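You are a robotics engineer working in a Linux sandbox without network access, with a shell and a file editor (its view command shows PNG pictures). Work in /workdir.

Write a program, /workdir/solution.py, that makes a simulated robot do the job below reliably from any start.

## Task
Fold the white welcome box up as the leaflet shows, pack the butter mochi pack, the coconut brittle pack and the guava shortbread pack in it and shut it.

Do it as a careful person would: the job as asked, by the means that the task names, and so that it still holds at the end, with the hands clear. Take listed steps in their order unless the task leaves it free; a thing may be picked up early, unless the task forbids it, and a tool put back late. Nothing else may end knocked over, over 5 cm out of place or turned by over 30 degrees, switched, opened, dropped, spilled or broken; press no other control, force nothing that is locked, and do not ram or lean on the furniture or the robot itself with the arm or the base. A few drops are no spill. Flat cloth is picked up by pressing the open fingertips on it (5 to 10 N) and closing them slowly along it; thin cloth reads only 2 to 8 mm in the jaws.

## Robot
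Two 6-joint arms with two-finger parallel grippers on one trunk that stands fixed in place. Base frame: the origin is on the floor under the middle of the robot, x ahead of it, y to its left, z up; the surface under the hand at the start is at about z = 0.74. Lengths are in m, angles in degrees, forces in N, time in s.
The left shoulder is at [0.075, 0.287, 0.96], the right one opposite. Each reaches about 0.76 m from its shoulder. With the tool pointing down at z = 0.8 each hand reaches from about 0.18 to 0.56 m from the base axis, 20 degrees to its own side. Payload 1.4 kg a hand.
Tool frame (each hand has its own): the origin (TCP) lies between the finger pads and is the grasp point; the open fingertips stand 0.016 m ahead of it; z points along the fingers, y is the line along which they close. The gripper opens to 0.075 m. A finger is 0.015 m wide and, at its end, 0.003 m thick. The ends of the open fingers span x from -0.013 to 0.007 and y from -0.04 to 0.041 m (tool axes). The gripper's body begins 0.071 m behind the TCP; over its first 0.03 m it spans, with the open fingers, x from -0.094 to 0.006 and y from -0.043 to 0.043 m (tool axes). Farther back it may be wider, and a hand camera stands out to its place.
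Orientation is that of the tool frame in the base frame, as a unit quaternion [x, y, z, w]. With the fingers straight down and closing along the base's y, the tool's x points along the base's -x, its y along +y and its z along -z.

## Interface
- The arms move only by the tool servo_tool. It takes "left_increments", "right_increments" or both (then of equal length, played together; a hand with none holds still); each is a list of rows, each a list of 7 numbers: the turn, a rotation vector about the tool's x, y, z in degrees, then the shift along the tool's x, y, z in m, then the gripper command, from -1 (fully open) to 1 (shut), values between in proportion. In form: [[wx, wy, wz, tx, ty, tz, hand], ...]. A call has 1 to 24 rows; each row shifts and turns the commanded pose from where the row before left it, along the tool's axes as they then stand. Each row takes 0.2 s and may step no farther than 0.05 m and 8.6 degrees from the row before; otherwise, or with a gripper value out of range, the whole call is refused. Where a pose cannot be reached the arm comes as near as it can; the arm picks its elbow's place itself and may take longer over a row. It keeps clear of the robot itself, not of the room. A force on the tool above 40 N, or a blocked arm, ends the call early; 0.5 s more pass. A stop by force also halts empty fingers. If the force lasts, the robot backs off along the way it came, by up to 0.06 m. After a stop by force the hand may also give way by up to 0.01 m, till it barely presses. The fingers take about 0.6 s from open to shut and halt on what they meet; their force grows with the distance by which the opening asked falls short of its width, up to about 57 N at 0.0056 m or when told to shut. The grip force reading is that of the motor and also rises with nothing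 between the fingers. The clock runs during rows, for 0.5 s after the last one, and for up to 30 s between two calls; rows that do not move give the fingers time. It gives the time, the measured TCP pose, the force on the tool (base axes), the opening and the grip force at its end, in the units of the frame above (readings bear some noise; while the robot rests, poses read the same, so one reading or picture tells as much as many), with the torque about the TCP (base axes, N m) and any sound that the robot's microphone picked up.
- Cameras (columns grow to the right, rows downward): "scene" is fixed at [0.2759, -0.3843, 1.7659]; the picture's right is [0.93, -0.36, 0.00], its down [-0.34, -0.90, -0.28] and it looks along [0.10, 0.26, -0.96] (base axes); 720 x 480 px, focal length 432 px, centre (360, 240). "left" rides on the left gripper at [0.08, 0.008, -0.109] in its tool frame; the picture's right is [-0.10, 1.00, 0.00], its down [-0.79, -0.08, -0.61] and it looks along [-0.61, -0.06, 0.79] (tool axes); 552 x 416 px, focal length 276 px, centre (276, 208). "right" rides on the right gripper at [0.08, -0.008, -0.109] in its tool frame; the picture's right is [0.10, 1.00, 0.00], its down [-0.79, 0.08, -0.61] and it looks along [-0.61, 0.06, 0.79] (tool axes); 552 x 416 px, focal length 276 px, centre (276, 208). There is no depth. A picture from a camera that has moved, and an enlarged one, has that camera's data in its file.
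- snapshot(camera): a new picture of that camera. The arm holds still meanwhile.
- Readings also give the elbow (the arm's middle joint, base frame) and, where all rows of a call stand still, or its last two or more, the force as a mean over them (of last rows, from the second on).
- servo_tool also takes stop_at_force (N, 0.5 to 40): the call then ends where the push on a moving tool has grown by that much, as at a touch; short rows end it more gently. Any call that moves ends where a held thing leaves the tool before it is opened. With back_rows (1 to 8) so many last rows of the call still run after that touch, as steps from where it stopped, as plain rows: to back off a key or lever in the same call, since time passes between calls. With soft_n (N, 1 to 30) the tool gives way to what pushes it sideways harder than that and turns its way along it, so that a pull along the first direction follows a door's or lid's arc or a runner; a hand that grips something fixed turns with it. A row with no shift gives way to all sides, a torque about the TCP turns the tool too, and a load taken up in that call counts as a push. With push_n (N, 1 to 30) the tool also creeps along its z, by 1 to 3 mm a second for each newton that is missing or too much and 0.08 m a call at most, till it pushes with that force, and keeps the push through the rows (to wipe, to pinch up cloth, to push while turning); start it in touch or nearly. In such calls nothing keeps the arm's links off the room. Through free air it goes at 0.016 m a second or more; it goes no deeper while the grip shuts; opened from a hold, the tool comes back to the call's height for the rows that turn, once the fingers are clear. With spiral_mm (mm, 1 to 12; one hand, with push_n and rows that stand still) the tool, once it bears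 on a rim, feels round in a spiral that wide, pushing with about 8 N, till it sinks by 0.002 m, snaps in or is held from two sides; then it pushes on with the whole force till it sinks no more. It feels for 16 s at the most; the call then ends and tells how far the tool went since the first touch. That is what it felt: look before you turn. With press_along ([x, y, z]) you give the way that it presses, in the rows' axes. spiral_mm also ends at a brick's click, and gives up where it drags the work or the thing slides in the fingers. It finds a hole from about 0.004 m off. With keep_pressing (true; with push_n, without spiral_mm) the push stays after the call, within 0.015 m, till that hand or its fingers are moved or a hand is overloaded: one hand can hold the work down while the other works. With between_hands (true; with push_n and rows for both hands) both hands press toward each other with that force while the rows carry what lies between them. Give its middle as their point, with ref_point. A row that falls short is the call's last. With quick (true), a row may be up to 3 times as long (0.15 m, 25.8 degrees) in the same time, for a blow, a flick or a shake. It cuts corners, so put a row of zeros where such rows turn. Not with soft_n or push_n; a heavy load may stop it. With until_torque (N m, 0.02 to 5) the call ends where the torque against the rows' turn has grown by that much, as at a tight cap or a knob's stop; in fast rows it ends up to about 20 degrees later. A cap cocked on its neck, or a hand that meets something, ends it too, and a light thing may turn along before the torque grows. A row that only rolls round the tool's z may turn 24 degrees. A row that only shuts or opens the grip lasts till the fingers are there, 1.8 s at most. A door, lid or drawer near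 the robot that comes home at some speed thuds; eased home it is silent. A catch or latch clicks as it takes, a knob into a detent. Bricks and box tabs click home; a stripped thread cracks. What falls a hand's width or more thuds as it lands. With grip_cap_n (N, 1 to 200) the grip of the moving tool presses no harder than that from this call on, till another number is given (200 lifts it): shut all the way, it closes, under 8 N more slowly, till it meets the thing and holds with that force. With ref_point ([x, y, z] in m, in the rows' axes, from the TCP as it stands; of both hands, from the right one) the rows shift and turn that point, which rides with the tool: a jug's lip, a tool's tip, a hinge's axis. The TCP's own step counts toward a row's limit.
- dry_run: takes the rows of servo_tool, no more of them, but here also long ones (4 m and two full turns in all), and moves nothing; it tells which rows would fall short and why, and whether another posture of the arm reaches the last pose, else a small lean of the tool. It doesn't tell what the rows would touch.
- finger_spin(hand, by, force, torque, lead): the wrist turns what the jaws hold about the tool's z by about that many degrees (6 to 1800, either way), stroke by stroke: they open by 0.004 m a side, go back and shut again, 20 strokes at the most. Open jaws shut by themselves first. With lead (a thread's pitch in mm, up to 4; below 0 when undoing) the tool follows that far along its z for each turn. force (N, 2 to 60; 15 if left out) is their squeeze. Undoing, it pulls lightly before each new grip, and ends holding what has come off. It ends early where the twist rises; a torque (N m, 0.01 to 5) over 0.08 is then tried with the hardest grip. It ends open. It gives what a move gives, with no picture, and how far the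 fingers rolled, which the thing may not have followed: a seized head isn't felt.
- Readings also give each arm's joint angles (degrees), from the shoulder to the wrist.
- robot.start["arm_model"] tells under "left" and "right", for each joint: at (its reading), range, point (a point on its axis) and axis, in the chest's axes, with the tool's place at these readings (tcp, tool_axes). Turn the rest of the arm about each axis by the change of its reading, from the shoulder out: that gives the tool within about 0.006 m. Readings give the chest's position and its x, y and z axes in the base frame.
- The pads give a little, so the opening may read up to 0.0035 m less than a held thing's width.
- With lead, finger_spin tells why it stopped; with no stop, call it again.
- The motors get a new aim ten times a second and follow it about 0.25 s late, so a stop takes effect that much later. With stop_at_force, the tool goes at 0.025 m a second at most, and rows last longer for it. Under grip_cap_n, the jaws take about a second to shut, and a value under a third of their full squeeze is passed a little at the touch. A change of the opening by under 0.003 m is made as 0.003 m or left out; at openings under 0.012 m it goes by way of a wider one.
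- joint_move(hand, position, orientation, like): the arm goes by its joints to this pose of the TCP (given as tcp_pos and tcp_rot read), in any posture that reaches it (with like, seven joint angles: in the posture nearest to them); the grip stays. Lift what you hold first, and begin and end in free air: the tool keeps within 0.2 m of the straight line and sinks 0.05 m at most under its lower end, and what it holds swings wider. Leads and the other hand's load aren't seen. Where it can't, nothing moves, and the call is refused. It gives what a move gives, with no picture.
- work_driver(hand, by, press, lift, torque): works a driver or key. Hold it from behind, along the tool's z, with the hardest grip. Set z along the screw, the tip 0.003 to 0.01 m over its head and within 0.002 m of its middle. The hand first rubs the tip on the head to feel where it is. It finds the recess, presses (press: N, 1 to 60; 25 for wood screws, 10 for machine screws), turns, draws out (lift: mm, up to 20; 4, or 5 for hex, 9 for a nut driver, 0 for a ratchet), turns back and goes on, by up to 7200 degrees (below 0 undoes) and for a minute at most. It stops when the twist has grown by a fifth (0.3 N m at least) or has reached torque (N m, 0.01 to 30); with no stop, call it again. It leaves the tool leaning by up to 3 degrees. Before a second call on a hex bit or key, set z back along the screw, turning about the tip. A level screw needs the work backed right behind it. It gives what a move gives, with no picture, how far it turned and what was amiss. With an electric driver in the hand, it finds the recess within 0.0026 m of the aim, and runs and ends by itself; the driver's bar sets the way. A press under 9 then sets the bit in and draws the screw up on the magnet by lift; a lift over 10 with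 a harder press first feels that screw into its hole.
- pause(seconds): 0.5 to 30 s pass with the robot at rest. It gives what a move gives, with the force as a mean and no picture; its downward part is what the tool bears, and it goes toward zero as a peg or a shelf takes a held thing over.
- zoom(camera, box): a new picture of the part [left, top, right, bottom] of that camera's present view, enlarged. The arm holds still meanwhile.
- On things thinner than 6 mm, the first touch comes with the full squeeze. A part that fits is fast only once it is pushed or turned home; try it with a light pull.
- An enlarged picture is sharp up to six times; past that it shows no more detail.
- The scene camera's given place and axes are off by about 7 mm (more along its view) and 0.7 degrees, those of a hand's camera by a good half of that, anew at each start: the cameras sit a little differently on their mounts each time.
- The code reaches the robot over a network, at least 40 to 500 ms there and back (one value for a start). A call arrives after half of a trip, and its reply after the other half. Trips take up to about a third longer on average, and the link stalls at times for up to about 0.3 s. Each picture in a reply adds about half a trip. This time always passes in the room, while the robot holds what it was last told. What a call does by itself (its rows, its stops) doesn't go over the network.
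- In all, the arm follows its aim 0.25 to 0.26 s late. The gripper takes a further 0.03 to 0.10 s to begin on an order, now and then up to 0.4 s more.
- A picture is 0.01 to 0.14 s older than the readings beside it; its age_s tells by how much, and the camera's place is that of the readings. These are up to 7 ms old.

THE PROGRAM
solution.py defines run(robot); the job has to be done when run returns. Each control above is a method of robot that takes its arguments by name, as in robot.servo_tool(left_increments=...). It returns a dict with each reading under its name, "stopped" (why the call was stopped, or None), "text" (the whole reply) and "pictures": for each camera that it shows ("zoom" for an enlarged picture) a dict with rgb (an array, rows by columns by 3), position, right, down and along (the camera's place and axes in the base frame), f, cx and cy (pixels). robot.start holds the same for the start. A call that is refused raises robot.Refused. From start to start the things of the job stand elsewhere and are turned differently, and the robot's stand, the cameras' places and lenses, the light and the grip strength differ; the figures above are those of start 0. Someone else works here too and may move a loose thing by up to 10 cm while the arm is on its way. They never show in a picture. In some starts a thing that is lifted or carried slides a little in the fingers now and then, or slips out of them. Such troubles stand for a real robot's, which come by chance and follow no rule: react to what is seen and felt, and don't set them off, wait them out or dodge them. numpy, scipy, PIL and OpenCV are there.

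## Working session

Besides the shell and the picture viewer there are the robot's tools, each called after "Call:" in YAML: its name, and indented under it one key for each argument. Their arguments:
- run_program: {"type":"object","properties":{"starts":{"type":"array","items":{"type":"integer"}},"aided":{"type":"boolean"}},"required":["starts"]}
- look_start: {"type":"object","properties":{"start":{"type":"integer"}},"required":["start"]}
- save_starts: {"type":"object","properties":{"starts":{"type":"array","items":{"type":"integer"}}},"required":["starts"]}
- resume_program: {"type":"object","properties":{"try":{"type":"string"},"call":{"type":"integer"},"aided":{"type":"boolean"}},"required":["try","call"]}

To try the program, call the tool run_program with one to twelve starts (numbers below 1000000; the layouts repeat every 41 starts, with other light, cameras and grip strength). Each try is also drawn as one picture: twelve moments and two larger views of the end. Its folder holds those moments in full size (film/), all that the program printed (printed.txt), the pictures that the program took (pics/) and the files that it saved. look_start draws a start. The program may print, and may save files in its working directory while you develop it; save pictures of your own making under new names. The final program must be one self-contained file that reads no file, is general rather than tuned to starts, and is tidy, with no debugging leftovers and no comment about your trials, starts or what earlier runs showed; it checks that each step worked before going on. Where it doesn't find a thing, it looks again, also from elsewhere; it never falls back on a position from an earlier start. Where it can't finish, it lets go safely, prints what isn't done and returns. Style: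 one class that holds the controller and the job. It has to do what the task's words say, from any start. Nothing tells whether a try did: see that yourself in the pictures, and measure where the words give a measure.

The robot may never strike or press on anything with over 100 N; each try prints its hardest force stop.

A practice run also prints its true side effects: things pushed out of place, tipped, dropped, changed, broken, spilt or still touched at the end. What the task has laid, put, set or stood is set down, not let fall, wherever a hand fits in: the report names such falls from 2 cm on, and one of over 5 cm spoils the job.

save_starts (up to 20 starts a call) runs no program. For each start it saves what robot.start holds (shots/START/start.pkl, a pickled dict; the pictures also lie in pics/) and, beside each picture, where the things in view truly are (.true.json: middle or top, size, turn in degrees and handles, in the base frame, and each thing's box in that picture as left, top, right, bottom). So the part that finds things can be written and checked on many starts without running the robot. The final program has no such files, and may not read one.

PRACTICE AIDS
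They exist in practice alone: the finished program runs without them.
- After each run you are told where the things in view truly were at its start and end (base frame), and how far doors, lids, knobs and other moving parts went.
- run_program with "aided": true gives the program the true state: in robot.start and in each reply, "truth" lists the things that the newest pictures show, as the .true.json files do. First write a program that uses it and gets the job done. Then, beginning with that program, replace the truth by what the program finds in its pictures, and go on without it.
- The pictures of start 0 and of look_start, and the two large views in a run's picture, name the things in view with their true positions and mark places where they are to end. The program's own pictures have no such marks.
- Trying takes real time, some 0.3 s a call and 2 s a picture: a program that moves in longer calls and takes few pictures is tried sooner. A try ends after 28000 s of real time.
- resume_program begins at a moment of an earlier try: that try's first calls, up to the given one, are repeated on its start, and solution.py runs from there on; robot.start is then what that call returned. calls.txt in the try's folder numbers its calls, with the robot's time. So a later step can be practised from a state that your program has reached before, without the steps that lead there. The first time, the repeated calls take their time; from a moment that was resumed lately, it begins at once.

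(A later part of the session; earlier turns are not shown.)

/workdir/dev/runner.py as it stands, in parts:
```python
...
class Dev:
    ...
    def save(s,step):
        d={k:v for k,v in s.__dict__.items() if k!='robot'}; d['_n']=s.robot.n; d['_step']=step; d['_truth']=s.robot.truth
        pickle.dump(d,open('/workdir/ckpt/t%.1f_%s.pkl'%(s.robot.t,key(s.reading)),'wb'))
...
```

```bash
cd /workdir; cat dev/arms.py
```

```text
from eyes import *

# What may be amiss in an arm, as mean and spread: the joints' zeros (degrees), their sag (degrees per N m),
# and the shift (mm) and turn (degrees) of its camera on the mount.
FLAW_MEAN = np.r_[np.zeros(6), 0, 0.05, 0.12, 0.2, 0.6, 0, np.zeros(6)]
FLAW_SPREAD = np.r_[[1.5] * 6, 0.01, 0.03, 0.06, 0.2, 0.3, 0.01, [3] * 3, [0.35] * 3]
STRETCHED = 26                   # with the elbow straighter than this, the force readings go wild
LEVEL = (0, 0)
TILTS = [LEVEL, (3, 0), (1.5, 2.6), (-1.5, 2.6), (-3, 0), (-1.5, -2.6), (1.5, -2.6)]   # of a camera not yet calibrated
FLAT = np.r_[10, 10, 4, [0.01] * len(CREASES)]


class Arms:
    def __init__(self, robot):
        self.robot = robot
        self.reading = robot.start
        chest = np.array(robot.start["chest position"])
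        self.arms, self.flaws, self.mounts = {}, {}, {}
        for hand in HANDS:
            model = robot.start["arm_model"][hand]
            axes = np.array(model["axis"])[JOINTS]
            self.arms[hand] = dict(
                at=np.radians(np.array(model["at"])[JOINTS]),
                range=np.radians(np.array(model["range"])[JOINTS]),
                point=np.array(model["point"])[JOINTS] + chest,
                axis=axes / np.linalg.norm(axes, axis=1)[:, None],
                tcp=np.array(model["tcp"]) + chest,
                rot=Rotation.from_matrix(np.array(model["tool_axes"]).T).as_matrix())
            self.flaws[hand] = FLAW_MEAN.copy()
            view, (p, rot) = make_view(robot.start["pictures"][hand], True), self.read(hand)
            self.mounts[hand] = rot.T @ (view["eye"] - p / MM), rot.T @ view["rot"]
        self.sent = {hand: self.read(hand) for hand in HANDS}
        self.command = {hand: self.pose(hand) for hand in HANDS}
        self.opening = {hand: 75.0 for hand in HANDS}
        self.shape = np.r_[450.0, -150.0, 180.0, np.zeros(len(CREASES))]
        self.heard = ""
        self.depth = 0.605
        self.inboard = 0.42
        self.places = {}
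        self.row = 0.0
        self.holder = None

    # ---------------------------------------------------------------- the arms

    def read(self, hand):
        return (np.array(self.reading[hand + "_tcp_pos"]),
                Rotation.from_quat(self.reading[hand + "_tcp_rot"]).as_matrix())

    def pose(self, hand):
        """Where the tool truly is."""
        (p, rot), (shift, twist) = self.read(hand), self.error(hand, self.joints(hand))
        return p + shift, twist @ rot

    def joints(self, hand):
        return np.radians(np.array(self.reading[hand + "_joint angles"])[JOINTS])

    def width(self, hand):
        return self.reading[hand + "_grip_width"] / MM

    def force(self, hand):
        return np.array(self.reading[hand + "_force"])

    def shoulder(self, hand):
        return self.arms[hand]["point"][0] * [1, 1, 0]

    def forward(self, hand, q):
        """Place and orientation of the tool, and a point on each joint's axis with that axis."""
        arm = self.arms[hand]
        rot, shift, points, axes = np.eye(3), np.zeros(3), [], []
        for point, axis, angle in zip(arm["point"], arm["axis"], q - arm["at"]):
            points.append(rot @ point + shift)
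            axes.append(rot @ axis)
            rot = rot @ cv2.Rodrigues(axis * angle)[0]
            shift = points[-1] - rot @ point
        return rot @ arm["tcp"] + shift, rot @ arm["rot"], np.array(points), np.array(axes)

    def error(self, hand, q, flaws=None):
        """The shift and the turn from where the tool is read to where it is, at these joint angles."""
        flaws = self.flaws[hand] if flaws is None else flaws
        p, rot, points, axes = self.forward(hand, q)
        masses = [(1, 1.0, (points[1] + points[2]) / 2), (2, 1.3, 0.7 * points[2] + 0.3 * points[3]),
                  (3, 0.4, points[3]), (4, 0.4, points[4]), (5, 0.8, p - 0.1 * rot[:, 2])]
        torque = sum(9.8 * mass * np.sum(np.cross(UP, at - points) * axes, 1) * (np.arange(6) <= joint)
                     for joint, mass, at in masses)
        true, true_rot, _, _ = self.forward(hand, q + np.radians(flaws[:6] + flaws[6:12] * torque))
        return true - p, true_rot @ rot.T

    def inverse(self, hand, p, rot, q=None):
        """Joint angles for a pose, and how far inside their ranges they are (below 0: out of reach)."""
        arm = self.arms[hand]
        low, high = arm["range"].T
        offset = np.radians(self.flaws[hand][:6])
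        if q is None:
            out = p - 0.2 * rot[:, 2] - self.shoulder(hand)
            q = np.r_[np.arctan2(out[1], out[0]), np.radians([30, 100, 60, 90, 0])]
            q[0] *= np.sign(arm["axis"][0, 2])
            _, now_rot, _, axes = self.forward(hand, q)
            twist = now_rot.T @ rot
            q[5] = np.arctan2(twist[1, 0] - twist[0, 1], twist[0, 0] + twist[1, 1]) * (axes[5] @ now_rot[:, 2])
        for _ in range(30):
            now, now_rot, points, axes = self.forward(hand, q + offset)
            error = np.r_[p - now, 0.2 * np.radians(spin_of(rot @ now_rot.T))]
            if np.linalg.norm(error) < 1e-4:
                spare = np.degrees(np.minimum(q - low, high - q).min())
                return q, min(spare, np.degrees(q[2]) - STRETCHED, (self.depth - points[4, 0]) / MM / 2)
            jacobian = np.vstack([np.cross(axes, now - points).T, 0.2 * axes.T])
            step = jacobian.T @ np.linalg.solve(jacobian @ jacobian.T + 1e-4 * np.eye(6), error)
            q = np.clip(q + step * min(1, 0.4 / np.abs(step).max()), low, high)
        return q, -STRETCHED - np.linalg.norm(error) / MM

    def room(self, hand, poses):
        """The least margin of the joints along these poses, in degrees."""
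        q, least = None, 180
        for pose in poses:
            q, margin = self.inverse(hand, pose[0], pose[1], q)
            least = min(least, margin)
        return least

    def within_reach(self, hand, p, rot, seed=None):
        """The place nearest to p, toward the shoulder, that the tool can take, with its joint angles."""
        back = unit((self.shoulder(hand) - p) * [1, 1, 0])
        for nearer in np.arange(0, 0.12, 0.012):
            q, margin = self.inverse(hand, p + back * nearer, rot, seed)
            if margin > 3:
                return p + back * nearer, q
        return p, self.inverse(hand, p, rot, seed)[0]

    def eased(self, hand, tip, rot, margin=8, most=64):
        """This orientation, pointed away from the shoulder as far as the arm needs to bring the fingertips there."""
        axis, best = np.cross(tip - self.shoulder(hand), UP), (-np.inf, rot)
        for more in range(0, most, 4):
            tilted = turn(axis, more) @ rot
            spare = self.inverse(hand, tip - tilted[:, 2] * TIP, tilted)[1]
            if spare > best[0]:
                best = spare + 1, tilted
            if spare > margin:
                break
        return best[1]

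    def bearing(self, hand, p, rot, force, at=None):
        """The command that makes the soft arm push with this force while the tool is at (p, rot)."""
        q, _ = self.inverse(hand, p, rot, self.joints(hand))
        now, now_rot, points, axes = self.forward(hand, q)
        at = p + rot[:, 2] * TIP if at is None else at
        torque = np.cross(axes, at + now - p - points) @ force
        bent, bent_rot, _, _ = self.forward(hand, q + torque * (1 / STIFFNESS + np.radians(self.flaws[hand][6:12])))
        return p + bent - now, bent_rot @ now_rot.T @ rot

    def slack(self, hand, p, rot, at=None):
        """How much higher than at this pose the tool has met what it now bears on."""
        return (self.command[hand][0] - self.bearing(hand, p, rot, -self.force(hand)[2] * UP, at)[0])[2]

    def rows(self, hand, way, step, sweep, count):
        """The rows that take the tool through these true poses, each with the opening to have on the way there."""
        p0, rot0 = self.sent[hand]
        q, rows = self.joints(hand), []
        for p, rot, *opening in way:
            self.command[hand] = p, rot
            if opening:
                self.opening[hand] = float(np.clip(opening[0], 0, 75))
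            q, _ = self.inverse(hand, p, rot, q)
            shift, twist = self.error(hand, q)
            p, rot = p - shift, twist.T @ rot
            angles = spin_of(rot0.T @ rot)
            n = int(max(count, np.ceil(np.linalg.norm(p - p0) / step), np.ceil(np.linalg.norm(angles) / sweep)))
            for i in range(n):
                here = rot0 @ spin(angles * i / n)
                rows.append([float(v) for v in (*angles / n, *here.T @ (p - p0) / n, 1 - self.opening[hand] / 37.5)])
            p0, rot0 = p, rot
        self.sent[hand] = p0, rot0
        return rows

    def move(self, hand, way, step=0.03, sweep=7.0, count=1, **options):
        """Runs a hand through a list of (place, orientation[, opening]); False if it fell short."""
        rows = self.rows(hand, way, step, sweep, count)
        for first in range(0, len(rows), 24):
            self.reading = self.robot.servo_tool(**{hand + "_increments": rows[first:first + 24]}, **options)
            self.heard += "".join(line for line in self.reading["text"].splitlines() if "heard" in line)
            if self.reading["stopped"] or hand + " hand out of reach" in self.reading["text"]:
                self.regain(hand)
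                return False
        return True

    def tare(self, hand):
        """Reckons further rows from where the hand now rests, so that its droop drops out of them."""
        self.sent[hand], self.command[hand] = self.read(hand), self.pose(hand)

    def regain(self, stopped):
        """A call that ends early leaves the hands commanded to where they are: one that held the box presses again."""
        for hand in HANDS:
            if hand == stopped or self.force(hand)[2] < 14:
                self.tare(hand)
                if hand == self.holder != stopped:
                    self.bear_down(hand)

    def bear_down(self, hand):
        """Holds the box down with a hand that touches it."""
        self.holder = None
        p, rot = self.pose(hand)[0], self.command[hand][1]
        self.move(hand, [self.bearing(hand, p + UP * 2 * MM, rot, -23 * UP)], count=3)
        self.holder = hand

    def shift(self, hand, by, **options):
        p, rot = self.command[hand]
        return self.move(hand, [(p + by, rot)], **options)

    def jaws(self, hand, opening, **options):
        return self.move(hand, [(*self.command[hand], opening)], **options)

    def wait(self, seconds):
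        self.reading = self.robot.pause(seconds=seconds)

    def follow(self, hand, way, tries=1, limit=14, sink=3, most=np.inf):
        """Goes through the poses one by one and makes up for the soft arm's lag; False if it is borne up too hard."""
        lag = self.command[hand][0] - self.pose(hand)[0]
        for p, rot, *opening in way:
            for _ in range(tries):
                lag = np.clip(lag / MM, [-limit, -limit, -sink], [limit, limit, 12]) * MM
                for _ in range(3):
                    self.move(hand, [(p + lag, rot, *opening)], step=0.012)
                    if "left the tool" not in self.reading["text"]:
                        break
                miss = p - self.pose(hand)[0]
                lag += 0.9 * miss
                if np.linalg.norm(miss) < 1.5 * MM:
                    break
            self.trace(None, miss, hand)
            if self.force(hand)[2] > most:
                return False
        return True

    def raised(self, hand, p, rot, height):
        """The pose over this one with the fingertips at that height or more, and its joint angles."""
        tip = p + rot[:, 2] * TIP
        tip[2] = max(tip[2], height)
        rot = self.eased(hand, tip, rot, 7, 32)
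        p, q = self.within_reach(hand, tip - rot[:, 2] * TIP, rot)
        return p, rot, q

    def travel(self, hand, p, rot, opening, height=0.845):
        """Goes up to a free height, across with the wrist turning the way it can, and down to the pose."""
        for _ in range(3):
            p0, rot0 = self.pose(hand)
            self.sent[hand] = self.sent[hand] if np.linalg.norm(self.command[hand][0] - p0) < 0.03 else self.read(hand)
            start, start_rot, q0 = self.raised(hand, p0, rot0, height)
            end, end_rot, q1 = self.raised(hand, p, rot, height)
            n = int(max(1, np.ceil(np.degrees(np.abs(q1 - q0).max()) / 12)))
            way = [(start, start_rot)]
            for s in np.arange(1, n) / n:
                between = self.raised(hand, start + s * (end - start), self.forward(hand, q0 + s * (q1 - q0))[1], 0)
                way.append((*between[:2], opening))
            way.append((end, end_rot, opening))
            shares = np.minimum(np.array([26, 14, 6, 0]) * MM / (np.linalg.norm(end - p) + 1e-6), 1)
            way += [(p + s * (end - p), rot @ spin(s * spin_of(rot.T @ end_rot))) for s in shares]
            if self.move(hand, way, step=0.035, sweep=8, grip_cap_n=200):
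                self.tare(hand)
                return True
        return False

    def touch(self, hand, depth=28, step=1.2):
        """Lowers the hand till it bears on something, harder than the joints' friction reads on the way down."""
        borne = np.clip(self.force(hand)[2] + 6, 8, 18)
        felt = [self.force(hand)[2]]  # dev
        for _ in range(int(depth / step)):
            self.shift(hand, -UP * step * MM)
            felt.append(self.force(hand)[2])  # dev
            if self.force(hand)[2] > borne:
                self.note("T" + ",".join("%.0f" % f for f in felt))
                return
        self.note("T" + ",".join("%.0f" % f for f in felt))
        raise RuntimeError("the %s hand found nothing under it" % hand)

    def lift(self, hand, by=60):
        """Takes the load off a pressing hand where it stands, then raises it."""
        p, rot = self.pose(hand)
        self.holder = None if hand == self.holder else self.holder
        top, _ = self.within_reach(hand, p + UP * by * MM, rot, self.joints(hand))
        self.move(hand, [(p + UP * 2 * MM, rot), (p + UP * 8 * MM, rot), (top, rot)], count=2)

    def park(self, hand, height=0.845):
        side = 1 if hand == "left" else -1
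        self.travel(hand, np.array([0.25, side * 0.42, 0.97]), frame(-UP, np.array([-1.0, -side * 0.5, 0])), 75, height)

    # ---------------------------------------------------------------- the box's frame

    def axes(self):
        return turn(UP, self.shape[2])

    def at(self, x, y, z=0.0):
        """A point of the box's frame (mm) in the base frame."""
        return UP * TABLE + (np.r_[self.shape[:2], 0] + self.axes() @ [x, y, z]) * MM

    def along(self, x, y, z=0.0):
        return self.axes() @ unit([x, y, z])

    def angle(self, name):
        return self.shape[2 + PANELS.index(name)]

    def bent(self, angles):
        """The present shape with these creases at other angles."""
        shape = self.shape.copy()
        for name, angle in angles.items():
            shape[2 + PANELS.index(name)] = angle
        return shape

    def panel(self, name, angle=None):
        """A panel's crease point and its unit vectors: to the free edge, along the crease, out of its inner face."""
        _, point, outward, _ = CREASES[name]
        rot, shift = (part[PANELS.index(name)] for part in layout(self.bent({} if angle is None else {name: angle})))
        out = rot @ [*outward, 0]
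        return (rot @ [*point, CARD / 2] + shift) * MM, out, np.cross(out, rot[:, 2]), rot[:, 2]

    # ---------------------------------------------------------------- seeing

    def camera(self, hand, tool, q, flaws):
        """Place (mm) and axes of a hand's camera, and the true TCP, from the tool's pose as it is read."""
        shift, twist = self.error(hand, q, flaws)
        p, rot = (tool[0] + shift) / MM, twist @ tool[1]
        eye, axes = self.mounts[hand]
        return dict(eye=p + rot @ (eye + flaws[12:15]), rot=rot @ spin(flaws[15:]) @ axes, pivot=p)

    def view(self, hand):
        view = make_view(self.robot.snapshot(camera=hand)["pictures"][hand], True)
        eye, axes = self.mounts[hand]
        rot = view["rot"] @ axes.T
        view.update(hand=hand, tool=((view["eye"] - rot @ eye) * MM, rot), q=self.joints(hand),
                    spread=[0.3, 0.3, 1.2, 0.3, 0.3, 0.2])
        return {**view, **self.camera(hand, view["tool"], view["q"], self.flaws[hand])}

    def overview(self, middle, size):
        """The scene camera's enlarged view of the table around this point, this far to each side."""
        whole = make_view(self.robot.start["pictures"]["scene"], False)
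        corners = pixels(whole, np.array([middle / MM + [x * size[0], y * size[1], 0] for x in (-1, 1) for y in (-1, 1)]))
        frame_size = np.array(whole["blind"].shape[::-1])
        half = frame_size * min(0.5, np.max(np.ptp(corners, axis=0) / frame_size) / 2)
        centre = np.clip((corners.max(0) + corners.min(0)) / 2, half, frame_size - half)
        reply = self.robot.zoom(camera="scene", box=[int(v) for v in (*centre - half, *centre + half)])
        view = make_view(reply["pictures"]["zoom"], False)
        return {**view, "pivot": view["eye"], "spread": [0.1, 0.1, 8, 0.01, 0.01, 0.01]}

    def locate(self, view, tries, spread, panels=None, enough=0.62):
        """The shape that fits a view best, the view put right, and the share of the box's rims that it bears out.

        Each try is a tilt of the camera and a search (reach, swing, gap); they end once the share is enough."""
        best = -np.inf, self.shape.copy(), view, 0
        for tilt, *area in tries:
            tilted = displaced(view, np.r_[0, 0, 0, tilt, 0])
            for shape in search(tilted, self.shape, *area, panels) if area else [self.shape]:
                shape, seen, _ = refine(tilted, shape, spread, panels=panels)
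                good, total = agreement(seen, shape, panels)
                if good - 0.4 * total > best[0]:
                    best = good - 0.4 * total, shape, seen, good / (total + 8)
            if best[3] > enough:
                break
        return best[1:]

    def find_blank(self):
        """Place and turn of the flat box, from the scene camera or else from the right hand's."""
        area = (160, 240), 54, 8
        view = self.overview(np.array([0.45, -0.2, TABLE]), (280, 480))
        shape, _, share = self.locate(view, [(LEVEL, *area)], FLAT)
        self.note("blank", shape[:3], share)
        for y in (-0.2, -0.33, -0.07):
            if share < 0.66:
                self.hover("right", np.array([0.32, y, 1.0]), frame(-UP, np.array([-1.0, 0, 0])), 75)
                view = {**self.view("right"), "spread": [0.3, 0.3, 8, 2.5, 2.5, 0.3]}
                shape, _, share = self.locate(view, [(tilt, *area) for tilt in TILTS], FLAT, enough=0.8)
                self.note("blank", shape[:3], share)
                self.park("right")
        if share < 0.66:
            raise RuntimeError("the flat box is not to be seen")
        return shape[:3]

    def get_bearings(self):
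        """Finds the flat box and calibrates the arms on it; anew if it was moved meanwhile."""
        for hand in HANDS:
            self.park(hand)
        place = self.find_blank()
        for _ in range(3):
            self.shape[:3] = before = place
            self.depth = max(0.605, place[0] * MM + 0.12)
            self.inboard = np.clip(place[0] * MM + 0.03, 0.42, 0.49)
            done = self.calibrate()
            place = self.find_blank()
            if done and np.linalg.norm(place - before) < 10:
                return
        raise RuntimeError("the hands' cameras cannot make out the box")

    def fit(self, view, loose):
        """The box's shape in a view, the view put right and the share of rims borne out, leaving out loose creases."""
        creases, panels = np.where(self.shape[3:] > 5, 2.5, 1), ~carried(loose)
        if self.holder:
            found = self.locate(view, [(LEVEL,)], np.r_[2, 2, 0.7, creases], panels)
            if found[2] > 0.5:
                return found
        return self.locate(view, [(LEVEL,), (LEVEL, 30, 10, 5), (LEVEL, 128, 36, 8)], np.r_[10, 10, 4, creases], panels)

    def glance(self, hand, *loose, least=0.58):
        """Takes the box's shape from the hand's picture if that shows it plainly, and gives the picture."""
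        shape, seen, share = self.fit(self.view(hand), loose)
        if share > least:
            self.shape = shape
            return seen

    def look(self, hand, *loose):
        """Finds the box in the hand's picture, if need be from higher up and from other sides."""
        seen, side = self.glance(hand, *loose), 1 if hand == "right" else -1
        height = max(0.94, self.pose(hand)[0][2] - TIP)
        for x, y, roll, least in ((0, 100, 0, 0.55), (60, 100, 50, 0.5), (0, 100 if self.holder else 0, -40, 0.45)):
            if not seen:
                rot = frame(-UP, turn(UP, side * roll) @ [-1, 0, 0])
                self.hover(hand, self.at(x, side * y), rot, self.opening[hand], height)
                seen = self.glance(hand, *loose, least=least)
        if not seen:
            raise RuntimeError("the box is not to be made out")
        return seen

    def measure(self, hand, spots, ranges, height=215, lean=0):
        """Looks down from over these spots (x, y, roll) and finds the angles of creases, each within its range.

        One view alone is misled by a panel that it sees square on or edge-on."""
        sights, index = [], [2 + PANELS.index(name) for name in ranges]
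        for x, y, roll in spots:
            rot = turn(self.along(1, 0), lean) @ frame(-UP, self.along(cos(roll), sin(roll)))
            self.hover(hand, self.at(x, y, height), rot, 75, TABLE + (105 if height < 250 else 250) * MM)
            sights.append((self.look(hand, *ranges), self.shape.copy()))

        def merit(angles):
            merits = []
            for seen, shape in sights:
                shape[index] = angles
                good, total = agreement(seen, shape, carried(ranges))
                merits.append((good - 0.4 * total) * min(1, 0.2 + max(breadth(seen, shape, name) for name in ranges) / 14))
            return sum(merits)

        self.shape[index] = max(itertools.product(*(range(*limits) for limits in ranges.values())), key=merit)

    def hover(self, hand, p, rot, opening, height=0.845):
        self.travel(hand, *self.raised(hand, p, rot, height)[:2], opening, height)

    def approach(self, hand, target, opening, height=0.845):
        """Goes over the pose that target() gives, looks at the box from there, and goes down to where it then is."""
        for _ in range(0 if self.holder else 4):
            p, rot = target()[:2]
            self.hover(hand, p, rot, opening, height)
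            self.look(hand)
            if np.linalg.norm(target()[0] - p) < 20 * MM:
                break
        p, rot = target()[:2]
        heights = [up * MM for up in (55, 45, 30, 15, 0) if not up or self.room(hand, [(p + UP * up * MM, rot)]) > 4]
        self.travel(hand, p + UP * heights[0], rot, opening, height)
        self.follow(hand, [(p + UP * up, rot) for up in heights[1:]])

    def calibrate(self):
        """Looks at the flat blank with both hands from several postures, and finds what is amiss in the arms."""
        sights, tips = [], {}
        self.flaws = {hand: FLAW_MEAN.copy() for hand in HANDS}
        stations = {"right": [(40, 0, 110, 0, 0, 90), (0, -40, 60, 0, 0, 45), (60, -40, 170, -35, -20, 45),
                              (120, 200, 110, -35, 0, 45), (120, 40, 60, 0, 25, -45), (0, -40, 60, 20, 0, -45),
                              (60, -60, 110, -30, -15, -90), (120, 160, 60, -15, 25, -90)],
                    "left": [(60, -60, 110, 10, 10, 0), (120, -20, 110, -15, -15, 0), (170, -60, 60, 45, 25, 45),
                             (0, -40, 60, 45, -20, 45), (-40, -80, 60, -15, 25, 45), (170, -200, 170, -20, 25, 0),
                             (0, -200, 110, 45, 0, -90), (120, -40, 150, -15, 25, -90)]}
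        for hand, spots in stations.items():
            lights = []
            for x, y, z, lean, pitch, roll in spots:
                upright = frame(-UP, turn(UP, roll) @ [-1, 0, 0])
                rot = self.eased(hand, self.at(x, y, z), spin([-lean, -pitch, 0]) @ upright)
                if self.inverse(hand, self.at(x, y, z), rot)[1] < 3:
                    continue
                self.travel(hand, self.at(x, y, z) - rot[:, 2] * TIP, rot, 75)
                view = self.view(hand)
                lights.append(view["light"])
                view["spread"] = [0.3, 0.3, 8, 2.5, 2.5, 0.3]
                shape, seen, _ = self.locate(view, [(tilt, 54, 9, 6) for tilt in TILTS], FLAT, enough=0.8)
                shape, seen, information = refine({**seen, "spread": [8, 8, 8, 3, 3, 3]}, shape, FLAT * 1e-4)
                good, total = agreement(seen, shape)
                self.note(hand, "%.2f %.2f %d" % (0, good / max(total, 1), total), shape[:3] - self.shape[:3])
                if good > 0.8 * total > 50:
                    scatter = np.linalg.inv(information[-6:, -6:]) + np.diag([0.5] * 3 + [0.1] * 3) ** 2
                    sights.append((seen, shape, np.linalg.inv(np.linalg.cholesky(scatter))))
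                    tips[hand] = {**view, "light": np.percentile(lights, 70, axis=0)}
                    self.adjust(sights, tips if len(lights) > 2 else {})
            self.park(hand)
            if sum(seen["hand"] == hand for seen, _, _ in sights) < 3:
                return False
        return True

    def adjust(self, sights, tips):
        """Fits the arms' flaws and the blank's pose to where the cameras saw themselves and the fingertips."""
        corners = np.array([[5.5, -39.5, TIP / MM], [5.5, 39.5, TIP / MM]])

        def tip_pixels(hand, flaws):
            eye, axes = self.mounts[hand]
            return pixels({**tips[hand], "eye": eye + flaws[12:15], "rot": spin(flaws[15:]) @ axes}, corners)

        seen_tips = {hand: [fingertip(tips[hand]["light"], near) for near in tip_pixels(hand, FLAW_MEAN)] for hand in tips}

        def misfits(x):
            flaws = dict(zip(HANDS, x[3:].reshape(2, -1)))
            parts = [(x[:3] - self.shape[:3]) / [30, 30, 3]] + [(f - FLAW_MEAN) / FLAW_SPREAD for f in flaws.values()]
            parts += [np.ravel(tip_pixels(hand, flaws[hand]) - seen_tips[hand]) for hand in tips]
            for seen, shape, whiten in sights:
                camera = self.camera(seen["hand"], seen["tool"], seen["q"], flaws[seen["hand"]])
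                rot = turn(UP, shape[2] - x[2])
                eye = rot @ (camera["eye"] - [*x[:2], 0]) + [*shape[:2], 0]
                twist = rot @ camera["rot"] @ seen["rot"].T
                parts.append(whiten @ np.r_[eye + twist @ (seen["pivot"] - seen["eye"]) - seen["pivot"], spin_of(twist)])
            return np.concatenate(parts)

        fit = least_squares(misfits, np.r_[self.shape[:3], np.ravel([self.flaws[hand] for hand in HANDS])],
                            loss="soft_l1", f_scale=2, max_nfev=12)
        self.shape[:3] = fit.x[:3]
        self.flaws = dict(zip(HANDS, fit.x[3:].reshape(2, -1)))
        self.command = {hand: self.pose(hand) for hand in HANDS}
        self.fitted = fit

    def note(self, *words):
        pass

    def trace(self, name, miss, hand="right"):
        pass
```

```bash
cd /workdir; ls runs/118_start104/film runs/118_start104/pics | head -40; ls runs/118_start104/pics | wc -l; python - <<'E'
from PIL import Image
import glob
fs=sorted(glob.glob('/workdir/runs/118_start104/film/*.png'))[2:8]
ims=[Image.open(f).convert('RGB') for f in fs]
w,h=ims[0].size
print(w,h)
box=(250,0,620,300)
S=Image.new('RGB',(3*555,2*450))
for i,im in enumerate(ims):
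    S.paste(im.crop(box).resize((555,450)),((i%3)*555,(i//3)*450))
S.save('/workdir/pics/t.png')
E
```

```text
runs/118_start104/film:
00_0s.png
01_56s.png
02_116s.png
03_238s.png
04_371s.png
05_566s.png
06_775s.png
07_955s.png
08_1176s.png
09_1612s.png
10_1985s.png
11_2412s.png

runs/118_start104/pics:
000_left.json
000_left.png
000_right.json
000_right.png
000_scene.json
000_scene.png
004_zoom.json
004_zoom.png
007_right.json
007_right.png
009_right.json
009_right.png
012_right.json
012_right.png
017_right.json
017_right.png
022_right.json
022_right.png
027_right.json
027_right.png
032_right.json
032_right.png
037_right.json
037_right.png
042_left.json
312
640 400
```

View /workdir/pics/t.png

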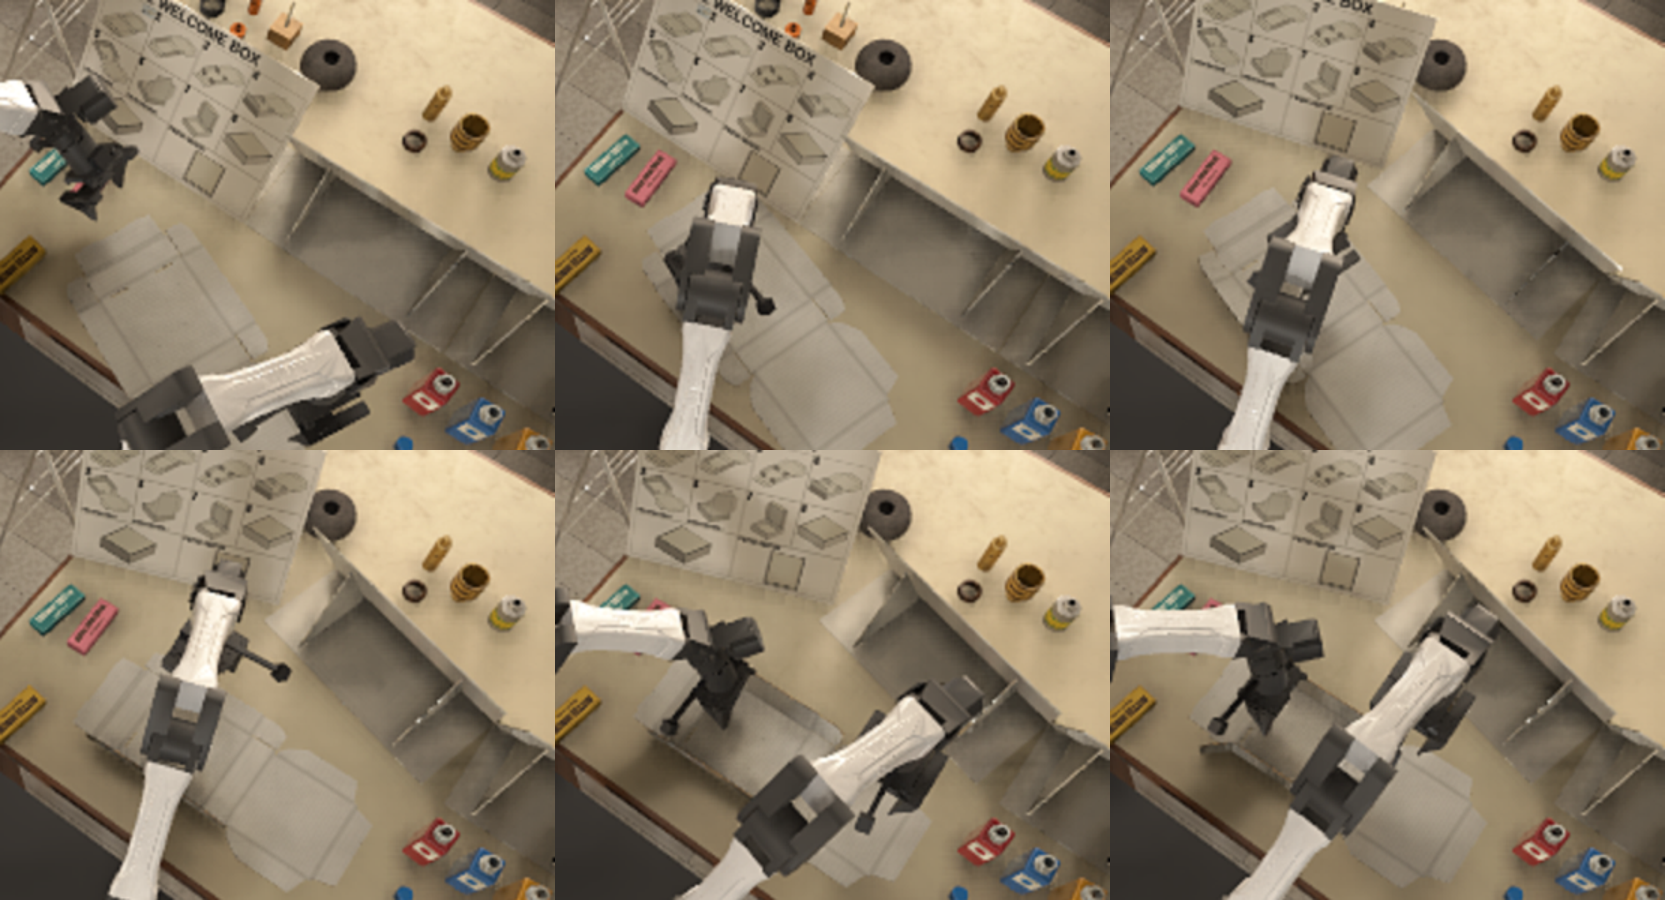

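```bash
cd /workdir; cat dev/stub_main.py dev/runner.py dev/sheet.py dev/t_seq.py; cat runs/118_start104/pics/007_right.json; sed -n 420,532p dev/box.py
```

```text
import sys; sys.path.insert(0,'/workdir/dev')
from box import *; from runner import *
class J(Dev,Box):
    def steps(s): return [s.get_bearings,s.fold_sides,s.square_sides,s.fold_ears,s.reach_under,s.roll_front,s.pack,s.fold_flap,s.fold_wings,s.shut]
def run(robot):
    j=drive(J,robot)
from eyes import CREASES, PANELS, HANDS, wrap
import sys, pickle, glob, os, numpy as np
np.set_printoptions(precision=1,suppress=True,linewidth=200)
class Proxy:
    def __init__(s,r): s._r=r; s.n=0; s.start=r.start; s.Refused=r.Refused; s.truth={}; s.eat(r.start); s.last=''
    def eat(s,rep):
        for t in rep.get('truth',[]): s.truth[t['name'].replace('white welcome box','').strip() or 'box']=t
        if 't' in rep: s.t=rep['t']
    def __getattr__(s,k):
        f=getattr(s._r,k)
        def g(**kw):
            s.n+=1; rep=f(**kw); s.eat(rep)
            for pic in rep.get('pictures',{}).values(): s.picture=np.array(pic['rgb'],'u1')
            ex=[l for l in rep.get('text','').split('\n') if k in ('servo_tool','pause') and not l.startswith(tuple(h+x for h in ('left','right') for x in ('_',' joints allow'))+('t:','chest','stops so'))]
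            for l in ex:
                l=l.replace('hand out of reach, approached as far as the arm can','').replace('(1 is at the shoulder)','').replace('; the commanded pose is now the measured one','').replace('(the readings are from after the stop)','')
                if 'hardest press' in l: continue
                if l[-50:-30]!=s.last or 'stopped' in l or len(l)<60: print(' >>%d'%s.n,l[:100])
                s.last=l[-50:-30]
            return rep
        return g
def short(n): return ''.join(w[0] for w in n.split())
class Dev:
    verbose=True
    def note(s,*w):
        if isinstance(w[0],str) and w[0] in HANDS: print(w[1][5:9],end=' ')
        else: print('  ',*w,end='; ')
    def true(s,n): return s.robot.truth.get(n,{}).get('now',0.0)
    def trace(s,name,miss,hand='right'):
        if name is None:
            f=sys._getframe(2); c=f.f_code.co_name
            name=f.f_locals['name'] if c in('bend_over','fold_ear') else 'wall top' if c in('reach_under','roll') else 'descent' if c=='transfer' else 'lid' if c in('raise_lid','swing_lid','tuck','press_lid') else None
        if not s.verbose or name is None: return
        if name=='descent': print('%.0f'%(1000*np.linalg.norm(miss[:2])),end='/'); return
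        names={'wall top':('front wall','wall top','inner wall','right side','left side','right front ear','left front ear'),'lid':('back wall','lid','lid flap')}.get(name,(name,)+((CREASES[name][0],) if 'ear' in name else ()))
        a=','.join('%.0f'%s.true(n) for n in names)
        if miss is None: print('| rest',a,s.drift())
        elif isinstance(miss,np.ndarray): print('%s d%.0f F%.0f%s;'%(a,1000*np.linalg.norm(miss),s.force(hand)[2],s.drift()),end=' ')
        else: print('%d:%s/w%.0f/F%.0f%s'%(miss,a,s.width(hand),s.force(hand)[2],s.drift()),end=' ')
    def truepose(s):
        T=s.robot.truth; return np.r_[np.array(T['box']['centre'][:2])*1000,T['box']['yaw']%360]
    def drift(s):
        b=s.robot.truth['box']; now=np.r_[np.array(b['centre'][:2])*1000,b['yaw']%360]; d=now-getattr(s,'seen',now)
        if np.abs(d).max()<2 and hasattr(s,'seen'): return ''
        s.seen=now; return '<%d,%d,%d>'%tuple(d.round())
    def state(s,tag=''):
        T=s.robot.truth; b=T['box']; s.drift()
        print(tag,'[%d] t%.0f'%(s.robot.n,s.robot.t),b['centre'][:2],b['yaw'],'tilt %d'%b['tilt'] if b['tilt'] else '',' '.join('%s=%.0f'%(short(n),t['now']) for n,t in sorted(T.items()) if abs(t.get('now',0))>1.5))
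    cheat=False
    def trueshape(s):
        sh=s.shape.copy(); sh[:3]=s.truepose()
        for k,n in enumerate(CREASES):
            if n in s.robot.truth: sh[3+k]=s.true(n)
        return sh
    def fit(s,view,loose):
        prior=s.shape.copy(); out=super().fit(view,loose); shape,_,share=out
        if 'box' not in s.robot.truth: true=None; print('  look %.2f'%share,shape.round(),end=';')
        else:
            if s.peek or loose: s.robot.snapshot(camera='scene')
            true=s.trueshape(); d=shape-true; d[2]=wrap(d[2]); print(s.drift(),end='')
            print(' L%s%.0f(%.0f,%.0f,%.0f)'%(view.get('hand','s')[0],100*share,*d[:3]),*['%s=%.0f%+.0f'%(short(n),true[3+k],d[3+k]) for k,n in enumerate(CREASES) if abs(d[3+k])>7 and n not in loose],end=';')
        pickle.dump(dict(views=[{k:v for k,v in view.items() if k not in('light','blue','blind','rgb')}],prior=prior,loose=loose,true=true,found=shape.copy()),open('look%04d.pkl'%s.robot.n,'wb'))
        return out
    peek=False
    def measure(s,hand,spots,ranges,*a):
        super().measure(hand,spots,ranges,*a)
        print(' M',*['%s=%.0f%+.0f'%(short(n),s.true(n),s.angle(n)-s.true(n)) for n in ranges],end=';')
    def spot_packs(s,view):
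        seen=super().spot_packs(view)
        pickle.dump(dict(views=[{k:v for k,v in view.items() if k not in('light','blue','blind','rgb')}|{'raw':s.robot.picture}],truth={n:t for n,t in s.robot.truth.items() if 'pack' in n},seen=seen),open('pack%04d.pkl'%s.robot.n,'wb'))
        for n in seen:
            t=s.robot.truth.get(n); p=s.places[n]
            print(' P%s(%d,%d,%d)'%(n[0],*p[:2],p[2]%180)+('e(%d,%d,%d)'%(*(p[:2]-np.array(t['centre'][:2])*1000),(p[2]-t.get('yaw',0))%180-90) if t else ''),end='')
        return seen
    def view(s,hand):
        v=super().view(hand); v['raw']=s.robot.picture; return v
    def save(s,step):
        d={k:v for k,v in s.__dict__.items() if k!='robot'}; d['_n']=s.robot.n; d['_step']=step; d['_truth']=s.robot.truth
        pickle.dump(d,open('/workdir/ckpt/t%.1f_%s.pkl'%(s.robot.t,key(s.reading)),'wb'))
    def load(s):
        st=s.robot.start; ds=[pickle.load(open(f,'rb')) for f in sorted(glob.glob('/workdir/ckpt/t*.pkl'),key=os.path.getmtime)[::-1] if abs(float(f.split('/t')[-1].split('_')[0])-st['t'])<0.35]
        d=min(ds,key=lambda d:round(sum(np.abs(np.subtract(d['reading'][k],st[k])).sum() for k in ('right_tcp_pos','left_tcp_pos','chest position')),3))
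        s.robot.n=d.pop('_n'); step=d.pop('_step'); s.robot.truth={**d.pop('_truth'),**s.robot.truth}; s.__dict__.update(d)
        for a in s.arms.values(): a['range'][2,0]=np.radians(2)
        return step
def key(r): return '%d'%np.random.default_rng().integers(1e6)
def drive(cls,robot,until=None,first=None):
    import traceback
    out=sys.stdout; sys.stdout=open('log.txt','w',buffering=1); p=Proxy(robot); j=None; done=[]
    try:
        if robot.start['t']>0:
            j=cls.__new__(cls); j.robot=p; k=j.load(); names=[f.__name__ for f in j.steps()]
            k=names.index(first) if first else names.index(k)+1
        else: j=cls(p); k=0
        for f in j.steps()[k:]:
            f(); j.reading=p.pause(seconds=0.5); j.save(f.__name__); j.state('\n== '+f.__name__); done.append('%s@%d'%(f.__name__,p.n))
            if f.__name__==until: break
    except RuntimeError as e: print('FAIL',e); done.append('FAIL %s'%e)
    except Exception: done.append(traceback.format_exc()[-500:]); print(done[-1])
    sys.stdout=out; print(*done)
    if 'box' in p.truth: j.state()
    return j
import sys,glob,os; from dbg import *
run,first,last,cols=sys.argv[1],int(sys.argv[2]),int(sys.argv[3]),int(sys.argv[4])
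fs=sorted((f for f in glob.glob('/workdir/runs/%s/pics/*.png'%run) if first<=int(os.path.basename(f).split('_')[0])<=last),key=lambda f:int(os.path.basename(f).split('_')[0]))
ims=[]
for f in fs:
    im=cv2.imread(f); im=im[:330] if im.shape[0]==416 else im; cv2.putText(im,os.path.basename(f)[:-4],(4,24),0,0.8,(0,255,255),2); ims.append(im)
W=1500//cols; H=W*330//552; o=[cv2.resize(i,(W,H),interpolation=cv2.INTER_AREA) for i in ims]
while len(o)%cols: o.append(np.zeros_like(o[0]))
cv2.imwrite('/workdir/pics/t.png',np.vstack([np.hstack(o[i:i+cols]) for i in range(0,len(o),cols)])); print(len(fs))
import re,sys,glob
for d in sorted(glob.glob('/workdir/runs/%s_start*'%sys.argv[1])):
    t=open(d+'/log.txt').read(); out={}
    for m in re.finditer(r'(right side|left side|lid flap|left lid wing|right lid wing) \((-?\d+), (-?\d+)\) ease(.*?) M \w+=(-?\d+)',t,flags=re.S):
        n=''.join(w[0] for w in m[1].split()); st=re.findall(r'limit at (\d+)',m[4])
        out.setdefault(n,[]).append(m[5]+('!'+max(st) if st else ''))
    print(d.split('start')[1].rjust(3),' | '.join(n+' '+','.join(v) for n,v in out.items()),'| stops',','.join(re.findall(r'limit at (\d+)',t)))
{"position": [0.3416, -0.232, 0.9769], "right": [-0.9954, -0.0959, -0.0083], "down": [-0.0807, 0.7849, 0.6143], "along": [-0.0524, 0.6122, -0.789], "f": 275.9, "cx": 276.0, "cy": 208.0, "age_s": 0.098}        hand = "right"
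        rot = turn(self.along(1, 0), -7) @ frame(-UP, self.along(0, 1))
        self.approach(hand, lambda: (self.at(0, -84.5, 57) - rot[:, 2] * TIP, rot), 0)
        self.touch(hand)
        p = self.pose(hand)[0]
        for load in (14, 22):
            self.move(hand, [self.bearing(hand, p, rot, -load * UP)], count=2)
            self.trace("wall top", load)
        self.lift(hand)

    def roll_front(self):
        """Stands the front wall up and rolls the inner wall over till its tabs click; again if it springs back."""
        angle, self.heard = self.angle("front wall"), ""
        rows = [(-104 * cos(angle) - 14, 100 * sin(angle) - 10, 42, 0), (-58, 60, 38, 0), (-41, 72, 31, 20),
                (-21, 79, 28, 50), (-1, 80, 28, 58), (17, 76, 28, 58), (30, 66, 28, 58), (30, 54, 26, 56), (24, 44, 23, 52)]
        for _ in range(4):
            if self.angle("wall top") > 30:
                rows = [(-12, 76, 30, 75), (10, 76, 30, 75), (35, 72, 30, 70), (46, 64, 30, 58), (38, 52, 26, 50),
                        (27, 42, 21, 46)]
            self.roll(rows)
            self.seat()
            if "click" in self.heard:
                self.shape = self.bent({"wall top": 93, "inner wall": 86})
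                return
            self.shape = self.bent({"front wall": 50, "wall top": 54, "inner wall": 57})
        raise RuntimeError("the front wall's tabs did not click home")

    # ---------------------------------------------------------------- packing

    def spot_packs(self, view):
        """Notes the places of the packs that a view shows plainly, and gives their names."""
        found = {name: find_pack(view, name) for name in PACKS}
        seen = {name: place for name, (place, share) in found.items() if share > 0.75}
        self.places.update(seen)
        return set(seen)

    def survey(self, names):
        """Looks for these packs with the left hand from several sides, and last with the scene camera."""
        missing = set(names)
        for x, y, z, roll in ((0.27, 290, 1.0, 0), (0.39, 350, 0.94, 0), (0.33, 220, 1.0, 0), (0.44, 40, 0.94, 0),
                              (0.47, 270, 0.94, 0), (0.28, 90, 1.0, 0), (0.44, 330, 0.94, 60), (0.44, 170, 0.94, -60)):
            spot = np.array([x, (self.shape[1] + y) * MM, z])
            self.hover("left", spot, frame(-UP, turn(UP, roll) @ [-1, 0, 0]), 75)
            missing -= self.spot_packs(self.view("left"))
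            if not missing:
                break
        self.park("left")
        if missing:
            missing -= self.spot_packs(self.overview(np.array([0.45, 0.0, TABLE]), (300, 380)))
        if missing:
            raise RuntimeError("the %s is not to be seen" % " and the ".join(missing))

    def gap(self, goal):
        """How near (mm) the flat blank comes to the packs on its way to this place and turn."""
        way = np.linspace(self.shape[:3], goal, 8)
        rims = np.vstack([RIM_PLACE @ turn(UP, yaw)[:2, :2].T + (x, y) for x, y, yaw in way])
        return min(outside(pack_corners(*entry)[:4, :2], rims).min() for entry in self.places.items())

    def footprint(self, name):
        """The corners of a pack in the box's frame (mm)."""
        return (pack_corners(name, self.places[name])[:4, :2] - self.shape[:2]) @ self.axes()[:2, :2]

    def stowed(self, name):
        """Whether a pack lies square in the box, clear of where the lid's wings and flap will go."""
        x, y = self.footprint(name).T
        return np.abs(x).max() < 75 and -82 < y.min() and y.max() < 90 and np.ptp(y) < PACKS[name][0][0] + 20

    def slot(self, name):
        """The places where a pack is lowered into the box, behind those that lie there, and to which it nudges them up."""
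        others = [other for other in PACKS if other != name and self.stowed(other)]
        behind = max([-75] + [self.footprint(other)[:, 1].max() for other in others])
        front = max(-66, -71 + sum(PACKS[other][0][0] + 6.5 for other in others))
        half = PACKS[name][0][0] / 2
        ys = min(behind + 18 + half, 80 - half), max(front, behind - 4) + half
        return [np.r_[self.at(5, min(y, ys[0]))[:2] / MM, self.shape[2]] for y in ys]

    def clearance(self, name, pose, opening):
        """How far (mm) the gripper stays from the box and from the packs other than this one."""
        points = (pose[0] + pose[1][:, 2] * TIP) / MM + gripper_points(opening) @ pose[1].T
        gaps = []
        for panel, rot, shift in zip(PANELS, *layout(self.shape)):
            local = (points - shift) @ rot
            gaps.append(np.maximum(outside(outline(panel), local[:, :2]), np.abs(local[:, 2] - CARD / 2) - CARD / 2).min())
        for other in set(PACKS) - {name}:
            corners = pack_corners(other, self.places[other])
            gaps.append(np.maximum(outside(corners[:4, :2], points[:, :2]), points[:, 2] - corners[4, 2]).min())
        return min(gaps)

    def pack_way(self, start, goal, grip):
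        """The tool's poses that carry a pack from place to place: low over the desk, higher over the box's walls."""
        places = np.linspace(start, goal, 3 + int(max(np.linalg.norm((goal - start)[:2]) / 25, abs(goal - start)[2] / 20)))
        near = np.array([outside(pack_corners(next(iter(PACKS)), place)[:4, :2], self.walls()).min() < 35
                         or np.linalg.norm(place[:2] - self.shape[:2]) < 100 for place in places])
        return [pack_pose(place, grip, 75 if high else 32) for place, high in zip(places, near)]

    def walls(self):
        """Points (mm) along the tray's walls."""
        return np.array([self.at(*point)[:2] / MM for s in range(-90, 91, 10)
                         for point in ((s, -92), (s, 90), (88, s), (-88, s))])

    def route(self, name, hand, goals, pitches, leans=(0,), skews=(0,)):
        """The plainest way for this hand to take a pack to one of the goals: hand, grip, start, end and opening.

        Jaws that come down askew turn the pack as they shut."""
        width, best = PACKS[name][0][0], (np.inf, None)
        choices = [(np.abs(choice) @ [0.1, 0.3, 0.12, 0.14], *choice)
                   for choice in itertools.product(pitches, leans, (0, -21, 21), skews)]
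        for (cost, *grip, skew), flip in itertools.product(sorted(choices), (0, 180)):
            start, opening = self.places[name] + [0, 0, flip], width + 18 + abs(skew) / 2
            start += grip[2] * (turn(UP, start[2]) - turn(UP, start[2] + skew))[:, 0] + [0, 0, skew]
            first = pack_pose(start, grip, self.floor(name))
            if cost >= best[0] or self.room(hand, [first, pack_pose(start, grip, 32)]) < 4:
                continue
```

```bash
cd /workdir; awk '$2>200 && $2<460' runs/118_start104/calls.txt | awk '{printf "%s:%s%s ", $1,$2,substr($4,1,2)}'; echo; ls runs/118_start104/pics | grep png | sed -n 20,60p | tr '\n' ' '; cat runs/118_start104/pics/000_scene.json; ls shots | head -50 | tr '\n' ' '
```

```text
102:202.6se 103:202.7sn 104:204.8se 105:205.7se 106:206.8se 107:207.9se 108:209.0se 109:209.9se 110:210.8se 111:211.7se 112:212.6se 113:213.4se 114:214.9se 115:215.8se 116:216.9se 117:218.0se 118:223.9se 119:225.0se 120:226.3se 121:227.3se 122:228.8se 123:230.6se 124:231.5se 125:232.4se 126:233.3se 127:238.0pa 128:240.7se 129:242.6se 130:245.7se 131:245.9sn 132:249.0se 133:249.2sn 134:252.7se 135:252.9sn 136:254.9se 137:255.8se 138:256.9se 139:258.0se 140:259.1se 141:260.0se 142:261.0se 143:261.9se 144:262.8se 145:264.3se 146:265.2se 147:266.3se 148:267.4se 149:268.5se 150:269.6se 151:270.9se 152:271.8se 153:273.2se 154:274.8se 155:276.1se 156:277.6se 157:279.1se 158:284.0pa 159:286.7se 160:288.6se 161:291.7se 162:291.9sn 163:294.9se 164:295.1sn 165:298.9se 166:299.1sn 167:301.1se 168:302.0se 169:303.1se 170:304.2se 171:305.3se 172:306.2se 173:307.1se 174:308.0se 175:308.9se 176:309.8se 177:310.7se 178:312.2se 179:313.1se 180:314.2se 181:315.3se 182:316.7se 183:317.6se 184:319.0se 185:320.4se 186:322.0se 187:322.9se 188:323.8se 189:324.7se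 190:326.1se 191:330.8pa 192:334.2se 193:336.1se 194:339.6se 195:339.7sn 196:343.1se 197:343.3sn 198:348.9se 199:349.1sn 200:351.2se 201:352.1se 202:353.2se 203:354.3se 204:355.4se 205:356.3se 206:357.2se 207:358.1se 208:359.0se 209:359.9se 210:360.8se 211:361.7se 212:362.6se 213:363.4se 214:364.7se 215:365.8se 216:366.8se 217:367.9se 218:369.0se 219:371.1se 220:371.4sn 221:376.1se 222:376.3sn 223:378.4se 224:379.3se 225:380.4se 226:381.5se 227:382.6se 228:383.4se 229:384.3se 230:385.2se 231:386.1se 232:387.0se 233:387.9se 234:389.4se 235:390.3se 236:391.4se 237:392.5se 238:393.6se 239:395.0se 240:395.9se 241:396.8se 242:398.2se 243:399.7se 244:400.8se 245:401.7se 246:403.1se 247:404.8se 248:407.2pa 249:411.0se 250:412.1se 251:413.3se 252:417.2se 253:417.4sn 254:420.9se 255:421.0sn 256:426.6se 257:426.8sn 258:428.8se 259:429.8se 260:430.9se 261:432.0se 262:433.1se 263:434.0se 264:434.9se 265:435.8se 266:436.7se 267:437.8se 268:438.7se 269:439.6se 270:440.5se 271:441.4se 272:442.6se 273:443.6se 274:444.7se 275:445.8se 276:446.9se 277:448.0se 278:449.1se 279:451.2se 280:451.4sn 281:456.8se 282:457.0sn 283:459.1se 
066_left.png 070_zoom.png 073_left.png 077_right.png 1008_right.png 1010_right.png 101_right.png 1043_right.png 1046_right.png 1048_right.png 104_right.png 1081_right.png 1083_right.png 1085_right.png 1115_right.png 1117_right.png 1119_right.png 1151_right.png 1153_right.png 1157_right.png 1191_right.png 1193_right.png 1195_right.png 1223_right.png 1225_right.png 1227_right.png 1256_right.png 1258_right.png 1260_right.png 126_right.png 1272_right.png 1275_right.png 128_right.png 1305_right.png 1307_right.png 1310_right.png 1340_right.png 1342_right.png 1344_right.png 1357_right.png 1360_right.png {"position": [-0.0737, -0.3622, 2.0994], "right": [0.5997, -0.8002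, 0.0], "down": [-0.7496, -0.5618, -0.3501], "along": [0.2802, 0.21, -0.9367], "f": 638.0, "cx": 360.0, "cy": 240.0, "age_s": 0.068}0 1 10 11 12 13 14 15 16 17 18 19 2 3 4 5 6 7 8 9 
```

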